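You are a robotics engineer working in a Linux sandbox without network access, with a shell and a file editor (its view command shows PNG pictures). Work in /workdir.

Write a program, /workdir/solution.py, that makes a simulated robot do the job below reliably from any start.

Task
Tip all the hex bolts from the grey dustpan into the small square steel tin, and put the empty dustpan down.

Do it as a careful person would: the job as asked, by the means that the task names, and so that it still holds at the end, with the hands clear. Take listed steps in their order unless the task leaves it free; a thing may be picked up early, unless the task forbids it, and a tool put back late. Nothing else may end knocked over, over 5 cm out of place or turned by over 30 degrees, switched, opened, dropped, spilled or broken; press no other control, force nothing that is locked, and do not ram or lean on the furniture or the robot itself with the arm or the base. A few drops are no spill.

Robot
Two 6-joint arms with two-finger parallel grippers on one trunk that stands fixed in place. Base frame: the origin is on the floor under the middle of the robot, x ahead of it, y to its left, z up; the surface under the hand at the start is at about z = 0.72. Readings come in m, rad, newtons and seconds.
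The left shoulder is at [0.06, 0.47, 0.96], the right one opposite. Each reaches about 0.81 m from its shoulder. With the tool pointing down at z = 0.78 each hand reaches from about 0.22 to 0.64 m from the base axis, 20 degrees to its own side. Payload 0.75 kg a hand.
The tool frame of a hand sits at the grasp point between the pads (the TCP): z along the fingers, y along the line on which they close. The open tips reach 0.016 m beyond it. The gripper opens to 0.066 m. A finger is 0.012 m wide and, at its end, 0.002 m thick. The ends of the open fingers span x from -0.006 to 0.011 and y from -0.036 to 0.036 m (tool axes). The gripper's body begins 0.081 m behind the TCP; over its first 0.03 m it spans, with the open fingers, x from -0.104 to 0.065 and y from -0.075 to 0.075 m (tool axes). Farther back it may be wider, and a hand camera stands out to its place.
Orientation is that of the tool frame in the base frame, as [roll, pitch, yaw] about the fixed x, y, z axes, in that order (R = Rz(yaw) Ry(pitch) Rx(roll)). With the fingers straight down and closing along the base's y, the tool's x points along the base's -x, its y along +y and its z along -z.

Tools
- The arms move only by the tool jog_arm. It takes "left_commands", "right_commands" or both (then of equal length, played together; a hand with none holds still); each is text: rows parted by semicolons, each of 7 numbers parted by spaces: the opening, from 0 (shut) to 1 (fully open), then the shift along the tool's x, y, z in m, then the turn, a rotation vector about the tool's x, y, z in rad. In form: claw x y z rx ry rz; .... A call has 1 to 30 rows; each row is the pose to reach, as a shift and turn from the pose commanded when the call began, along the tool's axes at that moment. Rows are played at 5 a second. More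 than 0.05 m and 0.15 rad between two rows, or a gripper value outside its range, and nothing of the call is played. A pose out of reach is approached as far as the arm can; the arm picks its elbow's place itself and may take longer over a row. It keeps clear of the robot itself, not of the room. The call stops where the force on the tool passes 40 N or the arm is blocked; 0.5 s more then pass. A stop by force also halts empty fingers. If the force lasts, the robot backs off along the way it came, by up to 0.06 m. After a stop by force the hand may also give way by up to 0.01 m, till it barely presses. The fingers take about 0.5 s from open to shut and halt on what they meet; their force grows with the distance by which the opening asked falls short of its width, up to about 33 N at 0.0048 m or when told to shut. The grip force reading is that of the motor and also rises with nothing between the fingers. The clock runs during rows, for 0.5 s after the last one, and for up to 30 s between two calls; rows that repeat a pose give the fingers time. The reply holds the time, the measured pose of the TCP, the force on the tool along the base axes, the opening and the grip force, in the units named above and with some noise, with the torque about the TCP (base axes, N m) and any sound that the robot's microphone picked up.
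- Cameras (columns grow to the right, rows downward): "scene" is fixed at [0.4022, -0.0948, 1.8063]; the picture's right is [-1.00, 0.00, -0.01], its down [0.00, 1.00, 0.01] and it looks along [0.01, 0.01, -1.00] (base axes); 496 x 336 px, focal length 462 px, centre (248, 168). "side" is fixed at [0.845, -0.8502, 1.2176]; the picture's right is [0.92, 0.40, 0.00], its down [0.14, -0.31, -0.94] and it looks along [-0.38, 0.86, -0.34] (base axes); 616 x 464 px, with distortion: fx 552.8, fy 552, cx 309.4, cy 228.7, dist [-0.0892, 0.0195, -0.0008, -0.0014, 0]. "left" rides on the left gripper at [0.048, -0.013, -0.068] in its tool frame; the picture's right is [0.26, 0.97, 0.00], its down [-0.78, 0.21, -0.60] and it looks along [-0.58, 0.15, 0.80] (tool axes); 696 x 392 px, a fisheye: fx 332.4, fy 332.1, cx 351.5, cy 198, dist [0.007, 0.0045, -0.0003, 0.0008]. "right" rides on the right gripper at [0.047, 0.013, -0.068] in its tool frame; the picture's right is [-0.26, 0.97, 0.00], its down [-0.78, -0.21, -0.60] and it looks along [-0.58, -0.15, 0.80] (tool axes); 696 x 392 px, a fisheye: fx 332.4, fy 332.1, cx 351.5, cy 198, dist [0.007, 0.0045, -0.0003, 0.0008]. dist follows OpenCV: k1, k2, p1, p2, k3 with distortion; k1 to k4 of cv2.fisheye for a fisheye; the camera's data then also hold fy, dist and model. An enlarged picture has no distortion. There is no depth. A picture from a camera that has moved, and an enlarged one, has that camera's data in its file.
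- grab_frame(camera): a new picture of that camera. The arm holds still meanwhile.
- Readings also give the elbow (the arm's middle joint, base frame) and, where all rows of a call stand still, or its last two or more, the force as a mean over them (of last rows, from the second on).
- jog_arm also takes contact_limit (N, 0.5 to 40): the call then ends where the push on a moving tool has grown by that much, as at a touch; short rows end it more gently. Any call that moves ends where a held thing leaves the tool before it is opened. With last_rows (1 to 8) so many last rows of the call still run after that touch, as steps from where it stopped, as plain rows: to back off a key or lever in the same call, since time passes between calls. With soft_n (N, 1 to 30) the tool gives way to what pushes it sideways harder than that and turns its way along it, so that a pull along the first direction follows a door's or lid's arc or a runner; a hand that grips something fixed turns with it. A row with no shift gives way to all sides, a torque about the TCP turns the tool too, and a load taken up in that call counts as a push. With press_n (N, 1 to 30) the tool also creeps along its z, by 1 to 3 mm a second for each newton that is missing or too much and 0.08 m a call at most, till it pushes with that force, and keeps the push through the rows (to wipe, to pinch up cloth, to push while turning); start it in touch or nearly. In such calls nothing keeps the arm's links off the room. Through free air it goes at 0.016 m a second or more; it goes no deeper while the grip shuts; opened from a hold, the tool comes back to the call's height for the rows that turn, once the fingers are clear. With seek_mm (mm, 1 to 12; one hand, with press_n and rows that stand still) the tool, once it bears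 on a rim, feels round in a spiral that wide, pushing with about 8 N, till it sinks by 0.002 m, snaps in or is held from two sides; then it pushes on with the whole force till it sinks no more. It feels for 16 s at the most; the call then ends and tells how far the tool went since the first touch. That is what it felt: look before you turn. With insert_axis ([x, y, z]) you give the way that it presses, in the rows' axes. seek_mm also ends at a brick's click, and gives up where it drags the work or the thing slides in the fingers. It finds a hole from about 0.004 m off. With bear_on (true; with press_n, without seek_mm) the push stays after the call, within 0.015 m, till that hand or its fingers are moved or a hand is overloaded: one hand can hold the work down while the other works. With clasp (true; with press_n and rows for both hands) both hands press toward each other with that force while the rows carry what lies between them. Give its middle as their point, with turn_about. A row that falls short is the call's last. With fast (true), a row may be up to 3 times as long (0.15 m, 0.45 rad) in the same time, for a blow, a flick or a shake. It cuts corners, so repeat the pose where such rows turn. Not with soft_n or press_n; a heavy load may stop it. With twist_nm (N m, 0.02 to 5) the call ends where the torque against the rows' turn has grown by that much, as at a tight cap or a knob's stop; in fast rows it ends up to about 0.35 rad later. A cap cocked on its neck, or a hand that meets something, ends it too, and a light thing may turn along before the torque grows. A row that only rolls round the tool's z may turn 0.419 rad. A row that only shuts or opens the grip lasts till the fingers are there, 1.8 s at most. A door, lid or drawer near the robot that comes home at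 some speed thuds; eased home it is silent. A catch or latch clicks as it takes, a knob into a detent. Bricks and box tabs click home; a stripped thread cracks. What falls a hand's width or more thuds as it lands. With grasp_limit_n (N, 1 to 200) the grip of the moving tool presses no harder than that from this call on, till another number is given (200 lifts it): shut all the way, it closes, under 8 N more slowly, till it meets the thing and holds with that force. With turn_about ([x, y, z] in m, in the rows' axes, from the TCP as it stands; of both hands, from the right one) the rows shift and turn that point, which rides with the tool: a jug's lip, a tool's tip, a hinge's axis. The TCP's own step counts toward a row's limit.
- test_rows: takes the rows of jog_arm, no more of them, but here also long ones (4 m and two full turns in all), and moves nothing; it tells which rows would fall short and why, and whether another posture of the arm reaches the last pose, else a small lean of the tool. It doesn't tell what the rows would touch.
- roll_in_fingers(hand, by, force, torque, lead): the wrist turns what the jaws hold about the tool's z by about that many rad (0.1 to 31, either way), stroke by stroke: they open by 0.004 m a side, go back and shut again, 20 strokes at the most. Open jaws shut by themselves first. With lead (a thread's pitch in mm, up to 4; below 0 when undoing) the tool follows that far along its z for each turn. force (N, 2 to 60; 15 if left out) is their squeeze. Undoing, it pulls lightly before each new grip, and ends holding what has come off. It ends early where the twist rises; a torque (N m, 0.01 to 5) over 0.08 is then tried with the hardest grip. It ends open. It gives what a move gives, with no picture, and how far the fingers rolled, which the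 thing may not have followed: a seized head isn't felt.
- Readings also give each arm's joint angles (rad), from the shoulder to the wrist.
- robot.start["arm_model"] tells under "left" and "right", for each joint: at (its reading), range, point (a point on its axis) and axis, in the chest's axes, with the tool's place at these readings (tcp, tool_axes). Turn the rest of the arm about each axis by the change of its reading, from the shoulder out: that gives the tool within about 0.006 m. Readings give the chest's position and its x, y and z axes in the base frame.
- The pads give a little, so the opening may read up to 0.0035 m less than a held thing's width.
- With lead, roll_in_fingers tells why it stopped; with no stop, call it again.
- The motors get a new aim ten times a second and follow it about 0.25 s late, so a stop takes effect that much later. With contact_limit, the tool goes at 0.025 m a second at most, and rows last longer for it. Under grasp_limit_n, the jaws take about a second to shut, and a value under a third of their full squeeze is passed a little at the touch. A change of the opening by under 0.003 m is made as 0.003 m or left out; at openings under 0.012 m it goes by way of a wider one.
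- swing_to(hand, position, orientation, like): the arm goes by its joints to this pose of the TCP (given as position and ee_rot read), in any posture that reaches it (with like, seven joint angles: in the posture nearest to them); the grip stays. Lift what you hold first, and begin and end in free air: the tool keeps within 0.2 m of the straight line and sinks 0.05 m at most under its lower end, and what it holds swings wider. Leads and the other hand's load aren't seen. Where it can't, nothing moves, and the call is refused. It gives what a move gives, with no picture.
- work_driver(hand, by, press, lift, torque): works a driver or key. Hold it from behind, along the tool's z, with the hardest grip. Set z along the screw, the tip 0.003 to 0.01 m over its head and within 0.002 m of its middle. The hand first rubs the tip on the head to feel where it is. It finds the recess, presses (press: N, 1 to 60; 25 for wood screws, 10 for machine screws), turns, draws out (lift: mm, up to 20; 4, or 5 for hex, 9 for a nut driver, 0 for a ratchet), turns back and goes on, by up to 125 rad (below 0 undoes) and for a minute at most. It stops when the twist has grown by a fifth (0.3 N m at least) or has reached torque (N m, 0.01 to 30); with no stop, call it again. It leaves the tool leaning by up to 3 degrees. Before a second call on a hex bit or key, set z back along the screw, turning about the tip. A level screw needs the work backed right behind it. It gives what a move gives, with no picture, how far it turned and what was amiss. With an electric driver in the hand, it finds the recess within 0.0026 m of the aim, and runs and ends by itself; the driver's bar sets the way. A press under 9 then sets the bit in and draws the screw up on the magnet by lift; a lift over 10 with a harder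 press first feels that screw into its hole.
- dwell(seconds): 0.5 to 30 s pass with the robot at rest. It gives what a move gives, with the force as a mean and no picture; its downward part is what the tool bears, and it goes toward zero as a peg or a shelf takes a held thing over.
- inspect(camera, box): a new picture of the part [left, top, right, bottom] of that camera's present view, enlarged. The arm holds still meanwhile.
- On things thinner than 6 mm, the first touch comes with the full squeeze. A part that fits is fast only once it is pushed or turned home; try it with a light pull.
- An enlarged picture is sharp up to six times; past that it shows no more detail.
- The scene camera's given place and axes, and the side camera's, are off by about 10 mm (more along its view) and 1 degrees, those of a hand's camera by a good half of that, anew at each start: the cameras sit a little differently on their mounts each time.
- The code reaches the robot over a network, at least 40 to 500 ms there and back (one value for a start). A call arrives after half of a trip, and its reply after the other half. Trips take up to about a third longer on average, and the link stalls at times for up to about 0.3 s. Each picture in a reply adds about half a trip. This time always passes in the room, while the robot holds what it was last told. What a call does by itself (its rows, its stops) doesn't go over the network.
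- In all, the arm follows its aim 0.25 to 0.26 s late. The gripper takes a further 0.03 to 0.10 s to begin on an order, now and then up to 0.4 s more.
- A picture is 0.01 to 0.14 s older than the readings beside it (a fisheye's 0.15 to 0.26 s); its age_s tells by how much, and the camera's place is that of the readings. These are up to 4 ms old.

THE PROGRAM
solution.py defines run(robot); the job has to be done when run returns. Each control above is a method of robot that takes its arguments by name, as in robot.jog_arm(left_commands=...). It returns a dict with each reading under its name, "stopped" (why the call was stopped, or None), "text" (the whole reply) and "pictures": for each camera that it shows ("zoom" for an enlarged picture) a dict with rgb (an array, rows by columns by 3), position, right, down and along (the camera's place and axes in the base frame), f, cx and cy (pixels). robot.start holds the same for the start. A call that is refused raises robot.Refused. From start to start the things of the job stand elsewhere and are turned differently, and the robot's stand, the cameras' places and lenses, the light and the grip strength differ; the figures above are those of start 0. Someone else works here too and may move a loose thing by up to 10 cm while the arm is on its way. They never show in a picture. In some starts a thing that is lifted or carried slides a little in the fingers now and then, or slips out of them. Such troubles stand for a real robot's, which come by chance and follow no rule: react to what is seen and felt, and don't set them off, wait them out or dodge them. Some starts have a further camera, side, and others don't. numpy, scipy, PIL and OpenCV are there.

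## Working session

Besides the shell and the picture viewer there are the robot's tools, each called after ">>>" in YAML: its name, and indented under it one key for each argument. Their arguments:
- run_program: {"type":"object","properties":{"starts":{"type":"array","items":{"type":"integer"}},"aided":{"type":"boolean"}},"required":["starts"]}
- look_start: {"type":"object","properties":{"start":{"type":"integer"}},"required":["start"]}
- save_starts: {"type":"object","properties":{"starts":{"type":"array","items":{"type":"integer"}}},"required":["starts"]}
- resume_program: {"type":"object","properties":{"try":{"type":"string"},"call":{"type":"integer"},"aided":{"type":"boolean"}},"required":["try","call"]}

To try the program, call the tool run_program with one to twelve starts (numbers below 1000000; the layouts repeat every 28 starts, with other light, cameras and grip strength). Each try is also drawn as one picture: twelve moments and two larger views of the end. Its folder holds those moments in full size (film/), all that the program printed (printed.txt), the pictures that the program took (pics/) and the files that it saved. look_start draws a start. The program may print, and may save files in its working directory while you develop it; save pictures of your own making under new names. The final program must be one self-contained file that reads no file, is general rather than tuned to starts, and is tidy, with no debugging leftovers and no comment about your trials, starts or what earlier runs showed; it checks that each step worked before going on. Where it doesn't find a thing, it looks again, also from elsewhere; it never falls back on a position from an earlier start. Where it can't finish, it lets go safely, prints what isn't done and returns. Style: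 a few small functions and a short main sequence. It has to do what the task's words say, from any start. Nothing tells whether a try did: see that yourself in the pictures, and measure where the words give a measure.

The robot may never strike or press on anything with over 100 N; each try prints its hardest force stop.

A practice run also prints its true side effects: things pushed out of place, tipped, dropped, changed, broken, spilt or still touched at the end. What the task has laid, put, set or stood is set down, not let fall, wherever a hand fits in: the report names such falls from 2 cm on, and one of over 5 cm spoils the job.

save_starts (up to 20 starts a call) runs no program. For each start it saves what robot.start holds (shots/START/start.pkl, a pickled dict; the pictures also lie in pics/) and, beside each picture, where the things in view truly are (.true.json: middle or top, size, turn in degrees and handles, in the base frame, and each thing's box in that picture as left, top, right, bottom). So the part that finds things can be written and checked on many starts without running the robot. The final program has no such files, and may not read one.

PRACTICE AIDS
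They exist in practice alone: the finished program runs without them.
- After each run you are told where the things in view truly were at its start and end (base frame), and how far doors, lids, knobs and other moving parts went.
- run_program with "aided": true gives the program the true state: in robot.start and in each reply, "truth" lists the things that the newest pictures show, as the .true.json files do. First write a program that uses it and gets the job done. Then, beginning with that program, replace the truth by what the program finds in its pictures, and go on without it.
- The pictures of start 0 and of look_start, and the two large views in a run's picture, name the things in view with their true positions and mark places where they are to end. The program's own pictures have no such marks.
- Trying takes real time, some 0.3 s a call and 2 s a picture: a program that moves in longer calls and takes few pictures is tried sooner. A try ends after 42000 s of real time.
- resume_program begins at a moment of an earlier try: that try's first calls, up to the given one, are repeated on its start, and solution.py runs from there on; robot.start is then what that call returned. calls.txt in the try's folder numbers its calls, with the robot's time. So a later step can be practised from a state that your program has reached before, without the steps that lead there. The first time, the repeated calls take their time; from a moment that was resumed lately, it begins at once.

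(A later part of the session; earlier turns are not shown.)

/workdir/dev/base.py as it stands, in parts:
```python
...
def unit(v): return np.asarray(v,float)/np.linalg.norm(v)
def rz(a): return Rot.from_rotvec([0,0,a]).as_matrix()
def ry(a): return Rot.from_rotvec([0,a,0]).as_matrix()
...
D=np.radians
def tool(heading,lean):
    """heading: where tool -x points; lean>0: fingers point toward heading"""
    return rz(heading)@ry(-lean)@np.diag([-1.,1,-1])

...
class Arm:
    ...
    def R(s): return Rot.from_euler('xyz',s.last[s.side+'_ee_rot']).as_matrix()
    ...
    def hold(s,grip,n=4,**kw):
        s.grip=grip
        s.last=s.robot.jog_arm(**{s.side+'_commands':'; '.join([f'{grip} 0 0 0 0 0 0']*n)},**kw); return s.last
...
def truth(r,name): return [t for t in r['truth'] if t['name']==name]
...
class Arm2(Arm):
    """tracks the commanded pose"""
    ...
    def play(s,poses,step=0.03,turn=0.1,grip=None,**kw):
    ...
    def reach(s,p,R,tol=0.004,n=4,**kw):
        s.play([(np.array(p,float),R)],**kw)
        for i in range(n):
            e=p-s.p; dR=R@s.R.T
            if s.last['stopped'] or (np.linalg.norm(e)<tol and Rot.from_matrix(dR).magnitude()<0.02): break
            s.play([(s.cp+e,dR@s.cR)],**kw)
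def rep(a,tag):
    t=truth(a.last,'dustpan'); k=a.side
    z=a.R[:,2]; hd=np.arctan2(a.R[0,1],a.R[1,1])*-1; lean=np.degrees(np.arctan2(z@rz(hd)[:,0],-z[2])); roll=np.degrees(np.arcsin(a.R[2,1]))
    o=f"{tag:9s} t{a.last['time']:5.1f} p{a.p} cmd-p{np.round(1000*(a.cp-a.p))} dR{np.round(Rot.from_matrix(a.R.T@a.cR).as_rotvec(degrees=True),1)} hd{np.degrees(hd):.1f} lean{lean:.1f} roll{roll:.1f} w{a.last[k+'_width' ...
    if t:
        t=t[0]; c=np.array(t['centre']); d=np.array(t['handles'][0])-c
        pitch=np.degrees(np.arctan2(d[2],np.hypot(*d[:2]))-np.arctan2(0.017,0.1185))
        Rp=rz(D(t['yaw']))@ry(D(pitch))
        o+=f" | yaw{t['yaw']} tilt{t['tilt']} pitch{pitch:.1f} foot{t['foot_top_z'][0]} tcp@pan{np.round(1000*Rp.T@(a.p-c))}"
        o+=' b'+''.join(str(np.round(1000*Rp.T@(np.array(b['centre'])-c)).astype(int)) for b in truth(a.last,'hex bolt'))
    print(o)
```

```bash
cd /workdir; for d in $(ls -d runs/* | tail -3); do echo $d; cat $d/printed.txt; done
```

```text
runs/005_start3
above     t  7.5 p[ 0.674 -0.249  0.803] cmd-p[ 3. -3.  1.] dR[-0.2  0.6 -0.1] hd179.9 lean-25.2 roll0.3 w0.066 0.1 | yaw180.0 tilt0 pitch0.0 foot0.72 tcp@pan[-77.  -1.  51.] b[ 38  30 -22][ 38  10 -22][ 38 -10 -22]
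at        t  8.8 p[ 0.673 -0.247  0.766] cmd-p[-0. -3. -3.] dR[-0.5  0.  -0.2] hd-179.9 lean-25.0 roll-0.6 w0.066 0.1 | yaw180.0 tilt0 pitch0.0 foot0.72 tcp@pan[-75.  -3.  14.] b[ 38  30 -22][ 38  10 -22][ 38 -10 -22]
closed    t 10.5 p[ 0.674 -0.247  0.765] cmd-p[-1. -3. -2.] dR[-0.5 -0.2  0.4] hd-179.4 lean-25.2 roll-0.3 w0.0226 27.3 | yaw179.0 tilt0 pitch0.0 foot0.72 tcp@pan[-76.  -7.  13.] b[ 38  30 -22][ 38  10 -22][ 38 -10 -22]
lifted    t 12.2 p[ 0.664 -0.251  0.767] cmd-p[ 9.  1. 36.] dR[0.5 2.9 0.5] hd-179.7 lean-22.1 roll0.7 w0.0217 28.0 | yaw174.0 tilt0 pitch0.5 foot0.72 tcp@pan[-76.  -5.  14.] b[ 37  30 -22][ 37  10 -22][ 37 -10 -22]
turned    t 18.4 p[ 0.515 -0.395  0.787] cmd-p[ 3. -5. 16.] dR[1.3 0.1 1.1] hd90.5 lean-24.9 roll1.6 w0.0216 28.8 | yaw84.0 tilt4 pitch4.4 foot0.72 tcp@pan[-74.  -2.  15.] b[ 38  31 -21][ 38  11 -21][ 38  -9 -21]
down      t 21.6 p[ 0.52  -0.397  0.764] cmd-p[ -6. -10.  -7.] dR[-1.2  1.1  0.3] hd90.2 lean-24.9 roll-0.6 w0.0217 28.1 | yaw84.0 tilt1 pitch-0.5 foot0.718 tcp@pan[-72.  -2.  13.] b[ 38  29 -20][ 38  10 -20][ 38 -10 -20]
open      t 23.5 p[ 0.517 -0.402  0.759] cmd-p[-2. -6. -1.] dR[-0.3  0.9  0.1] hd89.7 lean-25.2 roll0.1 w0.066 0.1 | yaw84.0 tilt0 pitch-0.0 foot0.72 tcp@pan[-78.   1.   7.] b[ 37  29 -22][ 37  10 -22][ 37 -10 -22]
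pivot     t 27.0 p[ 0.517 -0.397  0.762] cmd-p[-3. -6. -2.] dR[-0.   0.9  0.4] hd84.2 lean30.4 roll0.3 w0.066 0.1 | yaw84.0 tilt0 pitch-0.0 foot0.72 tcp@pan[-73.   2.  10.] b[ 37  29 -22][ 37  10 -22][ 37 -10 -22]
closed    t 29.0 p[ 0.516 -0.398  0.762] cmd-p[-2. -5. -2.] dR[-0.1  1.   0.7] hd84.4 lean30.5 roll0.1 w0.0225 27.8 | yaw82.0 tilt0 pitch-0.0 foot0.72 tcp@pan[-74.   5.  10.] b[ 37  30 -22][ 38  11 -22][ 38  -9 -22]
lifted    t 30.2 p[ 0.509 -0.396  0.773] cmd-p[ 9. -3. 20.] dR[ 2.5  0.5 -1.2] hd84.2 lean30.5 roll2.7 w0.0219 27.9 | yaw79.0 tilt3 pitch1.5 foot0.72 tcp@pan[-74.   4.   9.] b[ 38  32 -20][ 38  11 -21][ 38  -9 -22]
lifted    t 31.2 p[ 0.51  -0.396  0.802] cmd-p[ 8. -3. 21.] dR[ 2.7  0.3 -1.3] hd84.2 lean30.4 roll2.9 w0.0217 27.3 | yaw79.0 tilt9 pitch6.8 foot0.72 tcp@pan[-75.   3.   9.] b[ 37  32 -19][ 37  12 -21][ 37  -8 -23]
STOP stopped in row 3 (right hand): the held thing left the tool; the commanded pose is now the measured one
lifted    t 33.2 p[ 0.513 -0.395  0.837] cmd-p[0. 0. 0.] dR[0. 0. 0.] hd84.1 lean30.6 roll2.2 w0.0 22.1 | yaw81.0 tilt0 pitch-0.0 foot0.72 tcp@pan[-59.   3.  85.] b[ 46  30 -22][ 42  10 -22][ 41 -10 -22]
runs/005_start6
above     t  8.0 p[ 0.574 -0.249  0.803] cmd-p[ 2. -3. -3.] dR[-0.4  0.4  0.2] hd-179.8 lean-15.3 roll-0.2 w0.066 0.0 | yaw180.0 tilt0 pitch0.0 foot0.72 tcp@pan[-76.  -1.  51.] b[ 38  30 -22][ 38  10 -22][ 38 -10 -22]
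at        t 10.5 p[ 0.572 -0.248  0.762] cmd-p[-1. -5. -4.] dR[-0.8 -0.2  0. ] hd-179.9 lean-14.9 roll-0.3 w0.066 0.0 | yaw180.0 tilt0 pitch0.0 foot0.72 tcp@pan[-74.  -2.  10.] b[ 38  30 -22][ 38  10 -22][ 38 -10 -22]
closed    t 12.2 p[ 0.572 -0.249  0.761] cmd-p[-1. -4. -4.] dR[-0.6 -0.3 -0.6] hd179.5 lean-15.0 roll-0.2 w0.0216 25.3 | yaw-179.0 tilt0 pitch0.0 foot0.72 tcp@pan[-74.   1.   9.] b[ 39  29 -22][ 38   9 -22][ 38 -11 -22]
lifted    t 14.2 p[ 0.563 -0.252  0.776] cmd-p[10.  2. 27.] dR[0.9 3.  0. ] hd179.8 lean-12.0 roll0.9 w0.0216 26.2 | yaw-178.0 tilt3 pitch3.4 foot0.72 tcp@pan[-75.   1.  10.] b[ 37  31 -22][ 38  11 -22][ 38  -9 -22]
turned    t 20.4 p[ 0.416 -0.397  0.793] cmd-p[ 2. -3. 10.] dR[1.3 0.2 1.2] hd90.8 lean-14.8 roll1.6 w0.0216 26.1 | yaw94.0 tilt8 pitch7.8 foot0.72 tcp@pan[-75.   1.   9.] b[ 37  30 -21][ 38  10 -21][ 38 -10 -21]
down      t 23.0 p[ 0.419 -0.398  0.763] cmd-p[-3. -6. -4.] dR[-0.3  0.7  0.1] hd90.0 lean-14.8 roll-0.2 w0.0216 26.2 | yaw93.0 tilt1 pitch1.0 foot0.72 tcp@pan[-74.   2.   8.] b[ 38  30 -21][ 38  10 -21][ 38 -10 -21]
open      t 24.9 p[ 0.418 -0.399  0.762] cmd-p[-2. -5. -3.] dR[-0.4  0.7  0.1] hd90.1 lean-14.9 roll-0.3 w0.066 0.0 | yaw93.0 tilt0 pitch-0.0 foot0.72 tcp@pan[-75.   3.  10.] b[ 38  30 -22][ 38  10 -22][ 38 -10 -22]
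pivot     t 28.2 p[ 0.421 -0.398  0.764] cmd-p[ 2. -5. -2.] dR[ 0.1  1.  -0. ] hd92.9 lean30.7 roll-0.0 w0.066 0.1 | yaw93.0 tilt0 pitch-0.0 foot0.72 tcp@pan[-74.  -1.  12.] b[ 38  30 -22][ 38  10 -22][ 38 -10 -22]
closed    t 30.7 p[ 0.422 -0.399  0.764] cmd-p[ 1. -4. -2.] dR[-0.1  0.9 -0.5] hd92.4 lean30.6 roll0.1 w0.0218 26.5 | yaw93.0 tilt0 pitch0.0 foot0.72 tcp@pan[-74.  -3.  12.] b[ 38  30 -22][ 38  10 -22][ 38 -10 -22]
lifted    t 32.0 p[ 0.419 -0.397  0.783] cmd-p[ 2. -2. 10.] dR[ 1.   0.5 -0.7] hd92.9 lean30.6 roll1.2 w0.0216 26.1 | yaw96.0 tilt4 pitch4.4 foot0.72 tcp@pan[-74.  -3.  12.] b[ 38  29 -21][ 38   9 -21][ 38 -12 -21]
lifted    t 33.1 p[ 0.416 -0.397  0.812] cmd-p[ 5. -2. 11.] dR[ 1.4  0.6 -0.7] hd93.1 lean30.6 roll1.6 w0.0216 26.5 | yaw96.0 tilt11 pitch11.4 foot0.72 tcp@pan[-75.  -4.  11.] b[ 37  30 -21][ 38  10 -22][ 38 -11 -22]
lifted    t 34.5 p[ 0.414 -0.397  0.839] cmd-p[ 7. -2. 14.] dR[ 2.   0.6 -0.9] hd93.3 lean30.6 roll2.1 w0.0216 26.3 | yaw96.0 tilt12 pitch11.8 foot0.742 tcp@pan[-75.  -4.  12.] b[ 38  31 -22][ 38  11 -22][ 37  -9 -22]
dwell     t 40.1 p[ 0.415 -0.397  0.841] cmd-p[ 6. -2. 12.] dR[ 1.8  0.5 -0.7] hd93.3 lean30.5 roll1.9 w0.0216 25.7 | yaw96.0 tilt12 pitch11.8 foot0.745 tcp@pan[-75.  -4.  12.] b[ 37  30 -22][ 37  10 -22][ 37 -10 -22]
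dwell     t 45.9 p[ 0.416 -0.398  0.842] cmd-p[ 5. -1. 11.] dR[ 1.6  0.5 -0.5] hd93.4 lean30.5 roll1.7 w0.0216 25.7 | yaw96.0 tilt12 pitch12.4 foot0.746 tcp@pan[-75.  -4.  12.] b[ 38  30 -21][ 38  10 -21][ 39 -11 -21]
tilt 5    t 48.2 p[ 0.415 -0.398  0.861] cmd-p[ 6. -1. 14.] dR[ 2.1  0.6 -0.8] hd93.2 lean25.6 roll2.3 w0.0216 26.4 | yaw96.0 tilt17 pitch17.4 foot0.743 tcp@pan[-75.  -4.  12.] b[ 37  30 -21][ 37  10 -21][ 37 -10 -22]
tilt 10   t 49.9 p[ 0.416 -0.399  0.882] cmd-p[ 5. -0. 14.] dR[ 2.1  0.7 -0.8] hd93.0 lean20.7 roll2.2 w0.0216 26.4 | yaw96.0 tilt22 pitch22.5 foot0.746 tcp@pan[-73.  -3.  12.] b[106  26 -19][106   6 -20][106 -15 -20]
tilt 15   t 51.6 p[ 0.416 -0.399  0.904] cmd-p[ 5. -0. 14.] dR[ 2.3  0.6 -0.6] hd93.1 lean15.6 roll2.4 w0.0216 26.6 | yaw97.0 tilt28 pitch27.4 foot0.748 tcp@pan[-73.  -1.  12.] b[106  25 -20][106   5 -21][105 -16 -21]
tilt 20   t 53.3 p[ 0.417 -0.399  0.924] cmd-p[ 4.  1. 15.] dR[ 2.4  0.4 -0.5] hd93.0 lean10.4 roll2.5 w0.0216 26.1 | yaw97.0 tilt33 pitch32.9 foot0.751 tcp@pan[-73.  -1.  12.] b[105  25 -19][105   5 -20][105 -15 -21]
tilt 25   t 55.0 p[ 0.418 -0.4    0.944] cmd-p[ 3.  1. 15.] dR[ 2.4  0.6 -0.2] hd93.0 lean5.6 roll2.4 w0.0216 26.2 | yaw97.0 tilt38 pitch37.6 foot0.756 tcp@pan[-72.  -1.  12.] b[106  25 -20][106   5 -21][106 -16 -22]
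tilt 30   t 56.7 p[ 0.418 -0.399  0.964] cmd-p[ 3.  0. 14.] dR[2.3 0.5 0.2] hd93.2 lean0.5 roll2.3 w0.0216 25.3 | yaw98.0 tilt43 pitch43.0 foot0.763 tcp@pan[-72.   0.  11.] b[106  25 -20][106   5 -20][106 -16 -22]
runs/005_start9
above     t  7.7 p[ 0.575 -0.249  0.804] cmd-p[ 2. -3. -2.] dR[-0.4  0.2  0.1] hd180.0 lean-15.2 roll-0.3 w0.066 0.1 | yaw180.0 tilt0 pitch0.0 foot0.72 tcp@pan[-77.  -1.  52.] b[ 38  30 -22][ 38  10 -22][ 38 -10 -22]
at        t  9.9 p[ 0.573 -0.249  0.761] cmd-p[-2. -3. -4.] dR[-0.4 -0.3  0. ] hd-179.7 lean-14.9 roll-0.1 w0.066 0.1 | yaw180.0 tilt0 pitch0.0 foot0.72 tcp@pan[-75.  -1.   9.] b[ 38  30 -22][ 38  10 -22][ 38 -10 -22]
closed    t 11.8 p[ 0.573 -0.249  0.761] cmd-p[-2. -3. -4.] dR[-0.3 -0.3 -0.3] hd-180.0 lean-14.9 roll-0.1 w0.0216 27.1 | yaw-179.0 tilt0 pitch-0.0 foot0.72 tcp@pan[-76.   4.   9.] b[ 38  31 -22][ 37  11 -22][ 37  -9 -22]
lifted    t 13.7 p[ 0.566 -0.252  0.777] cmd-p[ 7.  2. 26.] dR[0.7 2.5 0. ] hd179.9 lean-12.5 roll0.6 w0.0216 26.8 | yaw-178.0 tilt4 pitch3.9 foot0.72 tcp@pan[-75.   2.  10.] b[ 38  31 -21][ 38  11 -20][ 38  -9 -20]
turned    t 19.7 p[ 0.417 -0.397  0.794] cmd-p[ 1. -3.  9.] dR[ 1.  -0.1  1.3] hd91.0 lean-15.1 roll1.2 w0.0216 27.0 | yaw95.0 tilt8 pitch8.4 foot0.72 tcp@pan[-76.   6.   7.] b[ 38  30 -22][ 39  10 -22][ 38 -10 -22]
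down      t 22.1 p[ 0.419 -0.399  0.763] cmd-p[-4. -4. -3.] dR[-0.4  0.6  0.2] hd90.0 lean-14.8 roll-0.3 w0.0216 27.2 | yaw93.0 tilt1 pitch0.9 foot0.72 tcp@pan[-77.   5.   7.] b[ 37  30 -21][ 37  10 -21][ 37 -10 -21]
open      t 24.0 p[ 0.418 -0.4    0.762] cmd-p[-3. -4. -2.] dR[-0.3  0.5  0.2] hd90.0 lean-14.9 roll-0.2 w0.066 0.1 | yaw93.0 tilt0 pitch-0.0 foot0.72 tcp@pan[-76.   6.  10.] b[ 38  30 -22][ 38  10 -22][ 38 -10 -22]
pivot     t 27.0 p[ 0.425 -0.397  0.764] cmd-p[-1. -4. -4.] dR[-0.1  0.8  0.7] hd93.1 lean30.6 roll-0.3 w0.066 0.1 | yaw93.0 tilt0 pitch-0.0 foot0.72 tcp@pan[-74.  -1.  13.] b[ 38  30 -22][ 38  10 -22][ 38 -10 -22]
closed    t 29.0 p[ 0.425 -0.398  0.763] cmd-p[-1. -3. -3.] dR[-0.3  0.7  0. ] hd92.5 lean30.5 roll-0.2 w0.0219 27.0 | yaw92.0 tilt0 pitch-0.0 foot0.72 tcp@pan[-74.  -8.  11.] b[ 38  29 -22][ 37   9 -22][ 38 -11 -22]
lifted    t 30.4 p[ 0.421 -0.397  0.782] cmd-p[ 3. -1. 11.] dR[ 1.2  0.7 -1.3] hd92.5 lean30.7 roll1.7 w0.0216 27.0 | yaw94.0 tilt4 pitch4.4 foot0.72 tcp@pan[-73.  -8.  11.] b[ 38  29 -21][ 38   8 -21][ 38 -12 -21]
lifted    t 31.4 p[ 0.42  -0.397  0.811] cmd-p[ 4. -1. 12.] dR[ 1.2  0.7 -0.8] hd93.0 lean30.7 roll1.5 w0.0216 27.0 | yaw96.0 tilt12 pitch11.9 foot0.72 tcp@pan[-75.  -8.  11.] b[ 37  29 -21][ 38   9 -21][ 38 -12 -21]
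lifted    t 32.6 p[ 0.418 -0.397  0.84 ] cmd-p[ 5. -1. 13.] dR[ 1.7  0.7 -0.7] hd93.3 lean30.7 roll1.8 w0.0216 27.5 | yaw96.0 tilt12 pitch12.0 foot0.746 tcp@pan[-73.  -7.  11.] b[ 38  29 -21][ 38  10 -21][ 38 -11 -21]
dwell     t 38.2 p[ 0.42  -0.397  0.842] cmd-p[ 4. -1. 11.] dR[ 1.4  0.6 -0.4] hd93.4 lean30.6 roll1.5 w0.0216 27.1 | yaw96.0 tilt12 pitch12.3 foot0.749 tcp@pan[-73.  -8.  12.] b[ 38  29 -20][ 38   9 -20][ 38 -12 -20]
dwell     t 43.8 p[ 0.421 -0.397  0.843] cmd-p[ 3. -1. 10.] dR[ 1.3  0.6 -0.3] hd93.4 lean30.6 roll1.3 w0.0216 27.3 | yaw96.0 tilt12 pitch11.8 foot0.75 tcp@pan[-73.  -7.  12.] b[ 38  29 -22][ 38   9 -22][ 38 -12 -22]
tilt 5    t 45.8 p[ 0.419 -0.399  0.862] cmd-p[ 5.  1. 13.] dR[ 1.7  0.7 -0.9] hd92.9 lean25.8 roll1.9 w0.0216 26.4 | yaw95.0 tilt17 pitch17.2 foot0.748 tcp@pan[-72.  -6.  11.] b[ 38  30 -22][ 38   9 -22][ 38 -11 -22]
tilt 10   t 47.4 p[ 0.42  -0.399  0.884] cmd-p[ 4.  1. 13.] dR[ 1.7  0.6 -0.9] hd92.7 lean20.6 roll2.0 w0.0216 26.9 | yaw95.0 tilt23 pitch23.0 foot0.75 tcp@pan[-71.  -5.  11.] b[105  27 -21][105   8 -20][106 -12 -20]
tilt 15   t 49.0 p[ 0.421 -0.399  0.905] cmd-p[ 3.  1. 13.] dR[ 1.9  0.3 -0.8] hd92.7 lean15.3 roll2.0 w0.0216 27.0 | yaw95.0 tilt28 pitch28.5 foot0.752 tcp@pan[-70.  -3.  11.] b[106  27 -21][106   8 -21][106 -12 -21]
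tilt 20   t 50.7 p[ 0.421 -0.399  0.925] cmd-p[ 3.  1. 13.] dR[ 1.8  0.5 -0.3] hd93.0 lean10.5 roll1.8 w0.0216 27.0 | yaw95.0 tilt34 pitch33.3 foot0.756 tcp@pan[-69.  -2.  10.] b[106  28 -23][105   7 -22][105 -13 -22]
tilt 25   t 52.3 p[ 0.421 -0.399  0.945] cmd-p[ 3.  1. 14.] dR[ 1.9  0.4 -0.1] hd93.1 lean5.4 roll1.9 w0.0216 26.6 | yaw94.0 tilt39 pitch38.8 foot0.76 tcp@pan[-68.  -0.   9.] b[105  28 -22][106   9 -22][106 -11 -21]
tilt 30   t 53.9 p[ 0.422 -0.398  0.964] cmd-p[ 2.  1. 14.] dR[ 1.8  0.4 -0.2] hd92.8 lean0.4 roll1.8 w0.0216 26.9 | yaw94.0 tilt44 pitch43.6 foot0.766 tcp@pan[-67.   2.   9.] b[106  27 -22][105   8 -23][105 -12 -21]
```

```bash
cd /workdir; python3 - <<'EOF'
s=open('dev/base.py').read()
s=s.replace("""        pitch=np.degrees(np.arctan2(d[2],np.hypot(*d[:2]))-np.arctan2(0.017,0.1185))
        Rp=rz(D(t['yaw']))@ry(D(pitch))""","""        pitch=np.degrees(np.arctan2(d[2],-d@rz(hd)[:,0])-np.arctan2(0.017,0.1185))
        Rp=rz(D(t['yaw']) if pitch<70 else hd)@ry(D(pitch))""")
s=s.replace("""cmd-p{np.round(1000*(a.cp-a.p))} dR{np.round(Rot.from_matrix(a.R.T@a.cR).as_rotvec(degrees=True),1)} ""","")
open('dev/base.py','w').write(s)
EOF
cat dev/base.py > solution.py; cat >> solution.py <<'EOF'
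import sys
def run(robot):
    np.set_printoptions(precision=3,suppress=True)
    sys.stdout=open('out.txt','w',buffering=1)
    pan=truth(robot.start,'dustpan')[0]; c=np.array(pan['centre'])
    g=np.array([c[0]+0.07,c[1],0.758])
    A=Arm2(robot,'right')
    a1=-15 if c[0]<0.52 else -25
    R1=tool(np.pi,D(a1))
    A.play([(np.array([g[0]-0.15,g[1],1.0]),tool(np.pi/2,0)),(g+[-0.02,0,0.12],R1)],turn=0.14)
    robot.grab_frame(camera='right')
    c=np.array(truth(A.last,'dustpan')[0]['centre']);  g=np.array([c[0]+0.07,c[1],0.758])
    A.reach(g+[0,0,0.04],R1)
    A.reach(g,R1,step=0.015); rep(A,'at')
    A.hold(0.0); rep(A,'closed'); robot.grab_frame(camera='scene')
    g2=np.array([0.55,-0.25,0.87])
    A.play([(g+[0,0,0.05],R1),(g2,R1)],step=0.01); rep(A,'lifted'); robot.grab_frame(camera='side'); robot.grab_frame(camera='right')
    if A.last['stopped']: return
    for t in (10,20,30,40,45,50,55,60,65,70,75,80,85,90):
        A.play([(g2+[0,0,0.2*np.sin(D(t))],tool(np.pi,D(a1-t)))],step=0.01,turn=0.03); rep(A,f'tilt {t}')
        if t in (30,60): robot.grab_frame(camera='side'); robot.grab_frame(camera='right')
        if A.last['stopped'] or max(b['centre'][2] for b in truth(A.last,'hex bolt'))<0.74: return
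EOF
```

```text
(no output)
```

>>> run_program:
  starts: [6,3,4,7]
  aided: true

```text
start 6: the program ran to its end; ended at 26 s after 18 calls; force stops 0; side effects: floor dustpan tipped; floor dustpan is still touched; picture: runs/006_start6/film.png
truly, at the start (base frame, m): dustpan middle [0.498, -0.25, 0.752], turned 180.0 degrees; drip tray middle [0.501, 0.06, 0.745], turned -36.0 degrees; hex bolt middle [0.46, -0.28, 0.73], turned 180.0 degrees; hex bolt middle [0.46, -0.26, 0.73], turned 180.0 degrees; hex bolt middle [0.46, -0.24, 0.73], turned 180.0 degrees; brass priming plug middle [0.53, 0.19, 0.73], turned 180.0 degrees
truly, at the end (base frame, m): dustpan middle [0.546, -0.249, 0.919], turned -168.0 degrees; drip tray middle [0.501, 0.06, 0.745], turned -36.0 degrees; hex bolt middle [0.376, -0.292, 0.727], turned -176.0 degrees; hex bolt middle [0.533, -0.296, 0.725], turned -56.0 degrees; hex bolt middle [0.377, -0.251, 0.727], turned -175.0 degrees; unfinished jet pump middle [0.8, -0.138, 0.862], turned -90.0 degrees; white dust cap middle [0.8, -0.04, 0.976], turned -90.0 degrees; pressure gauge middle [0.6, -0.512, 0.801], turned -90.0 degrees; brass manifold block middle [0.6, -0.55, 0.74], turned -90.0 degrees; white dust cap middle [0.755, -0.478, 0.729], turned 93.0 degrees; brass priming plug middle [0.6, -0.59, 0.77], turned -90.0 degrees; white dust cap middle [0.799, -0.452, 0.729], turned -158.0 degrees; brass priming plug middle [0.53, 0.19, 0.73], turned 180.0 degrees; white dust cap middle [0.77, -0.521, 0.729], turned -77.0 degrees; parts tray middle [0.8, -0.5, 0.74], turned -90.0 degrees

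start 3: the program ran to its end; ended at 27 s after 20 calls; force stops 0; side effects: floor dustpan tipped; floor dustpan is still touched; picture: runs/006_start3/film.png
truly, at the start (base frame, m): dustpan middle [0.598, -0.25, 0.752], turned 180.0 degrees; drip tray middle [0.46, 0.11, 0.745], turned 15.0 degrees; hex bolt middle [0.56, -0.28, 0.73], turned 180.0 degrees; hex bolt middle [0.56, -0.26, 0.73], turned 180.0 degrees; hex bolt middle [0.56, -0.24, 0.73], turned 180.0 degrees
truly, at the end (base frame, m): dustpan middle [0.552, -0.257, 0.938], turned 142.0 degrees; drip tray middle [0.46, 0.11, 0.745], turned 15.0 degrees; hex bolt middle [0.359, -0.256, 0.727], turned 171.0 degrees; hex bolt middle [0.371, -0.24, 0.727], turned 168.0 degrees; hex bolt middle [0.534, -0.255, 0.726], turned 77.0 degrees; pressure gauge middle [0.7, -0.512, 0.801], turned -90.0 degrees; unfinished jet pump middle [0.9, -0.138, 0.862], turned -90.0 degrees; white dust cap middle [0.9, -0.04, 0.976], turned -90.0 degrees; brass manifold block middle [0.7, -0.55, 0.74], turned -90.0 degrees; brass priming plug middle [0.7, -0.59, 0.77], turned -90.0 degrees

start 4: the program ran to its end; ended at 19 s after 13 calls; force stops 0; side effects: floor dustpan tipped; floor dustpan is still touched; picture: runs/006_start4/film.png
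truly, at the start (base frame, m): dustpan middle [0.498, -0.3, 0.752], turned -180.0 degrees; drip tray middle [0.445, -0.094, 0.745], turned 0.0 degrees; hex bolt middle [0.46, -0.33, 0.73], turned 180.0 degrees; hex bolt middle [0.46, -0.31, 0.73], turned -180.0 degrees; hex bolt middle [0.46, -0.29, 0.73], turned -180.0 degrees; brass priming plug middle [0.53, 0.14, 0.73], turned -180.0 degrees
truly, at the end (base frame, m): dustpan middle [0.5, -0.253, 0.865], turned -172.0 degrees; drip tray middle [0.443, -0.069, 0.745], turned 4.0 degrees; hex bolt middle [0.375, -0.295, 0.727], turned -171.0 degrees; hex bolt middle [0.37, -0.276, 0.727], turned 178.0 degrees; hex bolt middle [0.368, -0.256, 0.727], turned -178.0 degrees; unfinished jet pump middle [0.8, -0.188, 0.862], turned -90.0 degrees; white dust cap middle [0.8, -0.09, 0.976], turned -90.0 degrees; pressure gauge middle [0.6, -0.562, 0.801], turned -90.0 degrees; white dust cap middle [0.755, -0.528, 0.729], turned 93.0 degrees; brass manifold block middle [0.6, -0.6, 0.74], turned -90.0 degrees; white dust cap middle [0.8, -0.501, 0.729], turned -158.0 degrees; brass priming plug middle [0.6, -0.64, 0.77], turned -90.0 degrees; brass priming plug middle [0.53, 0.14, 0.73], turned -180.0 degrees; white dust cap middle [0.77, -0.57, 0.729], turned -77.0 degrees; parts tray middle [0.8, -0.55, 0.74], turned -90.0 degrees

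start 7: the program ran to its end; ended at 22 s after 13 calls; force stops 0; side effects: floor dustpan tipped; floor dustpan is still touched; picture: runs/006_start7/film.png
truly, at the start (base frame, m): dustpan middle [0.548, -0.2, 0.752], turned 180.0 degrees; drip tray middle [0.374, 0.078, 0.745], turned 35.0 degrees; hex bolt middle [0.51, -0.23, 0.73], turned 180.0 degrees; hex bolt middle [0.51, -0.21, 0.73], turned 180.0 degrees; hex bolt middle [0.51, -0.19, 0.73], turned 180.0 degrees; brass priming plug middle [0.58, 0.24, 0.73], turned 180.0 degrees
truly, at the end (base frame, m): dustpan middle [0.503, -0.252, 0.867], turned -177.0 degrees; drip tray middle [0.374, 0.078, 0.745], turned 35.0 degrees; hex bolt middle [0.304, -0.286, 0.727], turned -178.0 degrees; hex bolt middle [0.371, -0.276, 0.726], turned 180.0 degrees; hex bolt middle [0.369, -0.247, 0.727], turned -169.0 degrees; pressure gauge middle [0.65, -0.462, 0.801], turned -90.0 degrees; brass manifold block middle [0.65, -0.5, 0.74], turned -90.0 degrees; unfinished jet pump middle [0.85, -0.088, 0.862], turned -90.0 degrees; brass priming plug middle [0.65, -0.54, 0.77], turned -90.0 degrees; white dust cap middle [0.805, -0.428, 0.729], turned 93.0 degrees; white dust cap middle [0.849, -0.402, 0.729], turned -158.0 degrees; white dust cap middle [0.82, -0.471, 0.729], turned -77.0 degrees; white dust cap middle [0.85, 0.01, 0.976], turned -90.0 degrees; brass priming plug middle [0.58, 0.24, 0.73], turned 180.0 degrees; parts tray middle [0.85, -0.45, 0.74], turned -90.0 degrees; brass pipe nipple middle [0.61, -0.63, 0.745], turned 180.0 degrees
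```

```bash
cd /workdir; for d in $(ls -d runs/* | tail -4); do echo $d; cat $d/out.txt | cut -c1-10,42-; done
```

```text
runs/006_start3
at        hd-179.8 lean-25.8 roll-0.4 w0.0658 0.0 | yaw180.0 tilt0 pitch0.0 foot0.72 tcp@pan[-72.  -3.   8.] b[ 38  30 -22][ 38  10 -22][ 38 -10 -22]
closed    hd-179.6 lean-25.7 roll-0.2 w0.0206 28.0 | yaw176.0 tilt0 pitch-0.0 foot0.72 tcp@pan[-72.  -7.   6.] b[ 37  31 -22][ 37  12 -22][ 38  -8 -22]
lifted    hd179.6 lean-23.0 roll0.3 w0.0206 27.6 | yaw171.0 tilt22 pitch22.7 foot0.72 tcp@pan[-75.  -6.   9.] b[106  30 -20][106   9 -19][106 -10 -20]
tilt 10   hd179.9 lean-32.7 roll0.7 w0.0206 28.1 | yaw170.0 tilt31 pitch32.1 foot0.72 tcp@pan[-76.  -8.  10.] b[106  31 -20][107  11 -19][106  -8 -20]
tilt 20   hd179.8 lean-42.8 roll0.6 w0.0206 27.6 | yaw169.0 tilt42 pitch42.3 foot0.72 tcp@pan[-75. -10.  12.] b[158  32 -17][160  13 -15][106 -11 -20]
tilt 30   hd179.9 lean-53.1 roll0.4 w0.0206 28.5 | yaw166.0 tilt55 pitch55.5 foot0.72 tcp@pan[-77. -10.  13.] b[215  42  37][210  24  31][105 -10 -18]
tilt 40   hd179.9 lean-63.1 roll0.3 w0.0206 28.0 | yaw162.0 tilt65 pitch65.7 foot0.729 tcp@pan[-76. -11.  14.] b[230  56  74][227  37  69][107 -11 -17]
tilt 45   hd179.9 lean-68.1 roll0.2 w0.0206 28.4 | yaw158.0 tilt70 pitch70.7 foot0.734 tcp@pan[-78.  -6.  12.] b[238   2 107][234 -14  95][104 -20 -23]
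tilt 50   hd179.8 lean-72.9 roll0.4 w0.0206 28.2 | yaw153.0 tilt75 pitch75.6 foot0.743 tcp@pan[-78.  -7.  12.] b[239   1 131][236 -15 119][104 -18 -21]
tilt 55   hd-179.9 lean-78.0 roll0.5 w0.0206 27.8 | yaw142.0 tilt80 pitch80.4 foot0.752 tcp@pan[-78.  -8.  12.] b[240  -1 155][238 -17 143][212  -2 -18]
runs/006_start4
at        hd179.8 lean-15.5 roll-0.4 w0.066 0.0 | yaw-180.0 tilt0 pitch-0.0 foot0.72 tcp@pan[-72.  -1.   7.] b[ 38  30 -22][ 38  10 -22][ 38 -10 -22]
closed    hd-179.9 lean-15.6 roll-0.2 w0.0208 33.0 | yaw-177.0 tilt0 pitch-0.0 foot0.72 tcp@pan[-73.   4.   6.] b[ 38  28 -22][ 37   8 -22][ 37 -11 -22]
lifted    hd-179.6 lean-12.3 roll1.7 w0.0196 32.9 | yaw-173.0 tilt21 pitch21.4 foot0.72 tcp@pan[-74.   3.   5.] b[105  24 -20][105   7 -20][105 -15 -20]
tilt 10   hd179.9 lean-22.6 roll1.2 w0.0196 32.9 | yaw-173.0 tilt33 pitch33.1 foot0.72 tcp@pan[-73.   4.   4.] b[106  26 -19][106   7 -19][106 -14 -19]
tilt 20   hd179.9 lean-32.9 roll1.1 w0.0196 33.1 | yaw-172.0 tilt44 pitch44.7 foot0.72 tcp@pan[-73.   4.   4.] b[189  23  -7][191   5  -5][189 -16  -6]
runs/006_start6
at        hd-179.8 lean-14.9 roll-0.2 w0.066 0.1 | yaw180.0 tilt0 pitch0.0 foot0.72 tcp@pan[-70.  -2.   6.] b[ 38  30 -22][ 38  10 -22][ 38 -10 -22]
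closed    hd-180.0 lean-15.0 roll-0.0 w0.0208 25.6 | yaw-179.0 tilt0 pitch0.0 foot0.72 tcp@pan[-69.   2.   5.] b[ 39  29 -22][ 38  10 -22][ 38 -10 -22]
lifted    hd-179.9 lean-13.1 roll0.5 w0.02 26.5 | yaw-177.0 tilt23 pitch23.1 foot0.72 tcp@pan[-73.   0.   6.] b[106  30 -20][106   8 -20][106 -10 -20]
tilt 10   hd179.8 lean-22.6 roll0.6 w0.02 26.1 | yaw-177.0 tilt33 pitch33.1 foot0.72 tcp@pan[-74.   1.   6.] b[106  31 -20][105   9 -21][106  -9 -20]
tilt 20   hd180.0 lean-32.9 roll0.5 w0.0198 25.6 | yaw-176.0 tilt45 pitch45.4 foot0.72 tcp@pan[-73.   1.   6.] b[188  31  -5][106   8 -21][185 -10  -8]
tilt 30   hd179.7 lean-42.7 roll0.4 w0.0198 26.2 | yaw-176.0 tilt60 pitch59.8 foot0.72 tcp@pan[-74.   1.   6.] b[209  31  45][106  10 -21][207 -10  42]
tilt 40   hd179.8 lean-52.9 roll0.4 w0.0198 25.8 | yaw-172.0 tilt76 pitch75.6 foot0.731 tcp@pan[-74.  -0.   6.] b[215  43 113][105  10 -22][215   2 112]
tilt 45   hd179.7 lean-57.8 roll0.4 w0.0198 26.0 | yaw-169.0 tilt81 pitch80.9 foot0.743 tcp@pan[-74.   1.   6.] b[216  44 137][194  47 -18][216   3 136]
runs/006_start7
at        hd179.9 lean-24.6 roll0.0 w0.066 0.2 | yaw180.0 tilt0 pitch0.0 foot0.72 tcp@pan[-70.  -0.   4.] b[ 38  30 -22][ 38  10 -22][ 38 -10 -22]
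closed    hd-180.0 lean-24.6 roll-0.1 w0.0198 33.0 | yaw-180.0 tilt0 pitch-0.0 foot0.72 tcp@pan[-70.  -0.   2.] b[ 37  30 -22][ 38  10 -22][ 38 -10 -22]
lifted    hd179.9 lean-23.2 roll0.5 w0.0196 32.7 | yaw-178.0 tilt24 pitch24.2 foot0.72 tcp@pan[-71.   0.   4.] b[192  30 -15][106  12 -20][105  -9 -21]
tilt 10   hd179.6 lean-33.0 roll0.6 w0.0195 32.8 | yaw-178.0 tilt34 pitch34.5 foot0.72 tcp@pan[-72.  -0.   4.] b[222  26  11][106  12 -21][106  -9 -21]
tilt 20   hd179.5 lean-42.9 roll0.6 w0.0195 32.9 | yaw-177.0 tilt46 pitch46.7 foot0.72 tcp@pan[-72.  -0.   4.] b[239  24  50][194  17   0][193 -12   1]
```

```bash
cd /workdir; cat >> dev/base.py <<'EOF'

def rep2(a,tag,Rrel):
    """Rrel: tool in pan frame at the grasp"""
    t=truth(a.last,'dustpan')[0]; k=a.side; Rk=a.R@Rrel.T
    e=Rot.from_matrix(Rk).as_euler('ZYX',degrees=True)
    c=np.array(t['centre']); u=np.array(t['handles'][0])-c
    # pan frame from the handle vector and the tilt
    best=None
    hv=unit([-0.1185,0,0.017]); R0=Rot.align_vectors([unit(u)],[Rk@hv])[0].as_matrix()@Rk
    for r in np.arange(-40,40,0.5):
        R=Rot.from_rotvec(unit(u)*D(r)).as_matrix()@R0
        err=(np.degrees(np.arccos(R[2,2]))-t['tilt'])**2+0.002*r*r
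        for b in truth(a.last,'hex bolt'):
            if b['centre'][2]>0.735 or t['tilt']<30: err+=0.5*min(4,abs(1000*(R.T@(np.array(b['centre'])-c))[2]+21.5))**2
        if best is None or err<best[0]: best=(err,R)
    Rp=best[1]; d=Rot.from_matrix(Rk.T@Rp).as_rotvec(degrees=True)
    print(f"{tag:8s} t{a.last['time']:5.1f} kin ypr{np.round(e)} w{a.last[k+'_width']} {a.last[k+'_grip_force']} tilt{t['tilt']} foot{t['foot_top_z'][0]} dev{np.round(d)} tcp{np.round(1000*Rp.T@(a.p-c))} b"+''.join(str(np.round(1000*Rp.T@(np.array(b['centre'])-c)).astype(int)) for b in truth(a.last,'hex bolt')))
EOF
cat dev/base.py > solution.py; cat >> solution.py <<'EOF'
import sys
def run(robot):
    np.set_printoptions(precision=3,suppress=True)
    sys.stdout=open('out.txt','w',buffering=1)
    pan=truth(robot.start,'dustpan')[0]; c=np.array(pan['centre'])
    A=Arm2(robot,'right')
    R1=tool(0,D(25)); g=np.array([c[0],c[1]-0.119,0.762])
    A.play([(g-0.15*R1[:,2],R1)],turn=0.14)
    robot.grab_frame(camera='right')
    c=np.array(truth(A.last,'dustpan')[0]['centre']); g=np.array([c[0],c[1]-0.119,0.762])
    Rrel=rz(np.pi).T@R1
    A.reach(g-0.06*R1[:,2],R1,grip=0.7); robot.grab_frame(camera='right')
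    A.reach(g,R1,step=0.015); rep2(A,'at',Rrel)
    A.hold(0.0); rep2(A,'closed',Rrel); robot.grab_frame(camera='right')
    for dz in (0.03,0.06,0.1):
        A.play([(g+[0,0,dz],R1)],step=0.01); rep2(A,'lifted',Rrel)
        if A.last['stopped']: return
    robot.grab_frame(camera='side'); robot.grab_frame(camera='right')
    A.last=robot.dwell(seconds=10); rep2(A,'dwell',Rrel)
    lip=np.array([0.45,-0.2,0.80]); gp=np.array([-0.1715,0.119,0.042])
    for t in (0,10,20,30,40,50,60,70,80,90):
        Rp=rz(D(160))@ry(D(t))
        A.play([(lip+Rp@gp,Rp@Rrel)],step=0.01,turn=0.03); rep2(A,f'tilt {t}',Rrel)
        if t in (30,60): robot.grab_frame(camera='side')
        if A.last['stopped']: return
EOF
```

```text
(no output)
```

>>> run_program:
  starts: [6,3,7]
  aided: true

```text
start 6: the program ran to its end; ended at 48 s after 27 calls; force stops 0; side effects: floor dustpan tipped; floor dustpan is still touched; picture: runs/007_start6/film.png
truly, at the start (base frame, m): dustpan middle [0.498, -0.25, 0.752], turned 180.0 degrees; drip tray middle [0.501, 0.06, 0.745], turned -36.0 degrees; hex bolt middle [0.46, -0.28, 0.73], turned 180.0 degrees; hex bolt middle [0.46, -0.26, 0.73], turned 180.0 degrees; hex bolt middle [0.46, -0.24, 0.73], turned 180.0 degrees; brass priming plug middle [0.53, 0.19, 0.73], turned 180.0 degrees
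truly, at the end (base frame, m): dustpan middle [0.423, -0.18, 0.964], turned -171.0 degrees; drip tray middle [0.501, 0.06, 0.745], turned -36.0 degrees; hex bolt middle [0.422, -0.078, 0.726], turned 116.0 degrees; hex bolt middle [0.455, -0.075, 0.725], turned 175.0 degrees; hex bolt middle [0.425, -0.035, 0.724], turned -56.0 degrees; pressure gauge middle [0.6, -0.512, 0.801], turned -90.0 degrees; brass manifold block middle [0.6, -0.55, 0.74], turned -90.0 degrees; brass priming plug middle [0.6, -0.59, 0.77], turned -90.0 degrees; brass priming plug middle [0.53, 0.19, 0.73], turned 180.0 degrees

start 3: the program ran to its end; ended at 13 s after 11 calls; force stops 0; side effects: none; picture: runs/007_start3/film.png
truly, at the start (base frame, m): dustpan middle [0.598, -0.25, 0.752], turned 180.0 degrees; drip tray middle [0.46, 0.11, 0.745], turned 15.0 degrees; hex bolt middle [0.56, -0.28, 0.73], turned 180.0 degrees; hex bolt middle [0.56, -0.26, 0.73], turned 180.0 degrees; hex bolt middle [0.56, -0.24, 0.73], turned 180.0 degrees
truly, at the end (base frame, m): dustpan middle [0.605, -0.254, 0.752], turned 172.0 degrees; drip tray middle [0.46, 0.11, 0.745], turned 15.0 degrees; hex bolt middle [0.564, -0.277, 0.73], turned 172.0 degrees; hex bolt middle [0.569, -0.257, 0.73], turned 172.0 degrees; hex bolt middle [0.573, -0.237, 0.73], turned 173.0 degrees; pressure gauge middle [0.7, -0.512, 0.801], turned -90.0 degrees; brass manifold block middle [0.7, -0.55, 0.74], turned -90.0 degrees; brass priming plug middle [0.7, -0.59, 0.77], turned -90.0 degrees; brass pipe nipple middle [0.66, -0.68, 0.745], turned 180.0 degrees; parts tray middle [0.9, -0.5, 0.74], turned -90.0 degrees; unfinished jet pump middle [0.9, -0.138, 0.862],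 turned -90.0 degrees; white dust cap middle [0.948, -0.476, 0.729], turned -91.0 degrees

start 7: the program ran to its end; ended at 48 s after 27 calls; force stops 0; side effects: floor dustpan tipped; floor dustpan is still touched; picture: runs/007_start7/film.png
truly, at the start (base frame, m): dustpan middle [0.548, -0.2, 0.752], turned 180.0 degrees; drip tray middle [0.374, 0.078, 0.745], turned 35.0 degrees; hex bolt middle [0.51, -0.23, 0.73], turned 180.0 degrees; hex bolt middle [0.51, -0.21, 0.73], turned 180.0 degrees; hex bolt middle [0.51, -0.19, 0.73], turned 180.0 degrees; brass priming plug middle [0.58, 0.24, 0.73], turned 180.0 degrees
truly, at the end (base frame, m): dustpan middle [0.427, -0.199, 0.956], turned -119.0 degrees; drip tray middle [0.374, 0.078, 0.745], turned 35.0 degrees; hex bolt middle [0.377, -0.192, 0.725], turned -33.0 degrees; hex bolt middle [0.359, -0.215, 0.727], turned 38.0 degrees; hex bolt middle [0.384, -0.11, 0.725], turned -48.0 degrees; pressure gauge middle [0.65, -0.462, 0.801], turned -90.0 degrees; brass priming plug middle [0.58, 0.24, 0.73], turned 180.0 degrees; brass manifold block middle [0.65, -0.5, 0.74], turned -90.0 degrees; brass priming plug middle [0.65, -0.54, 0.77], turned -90.0 degrees
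```

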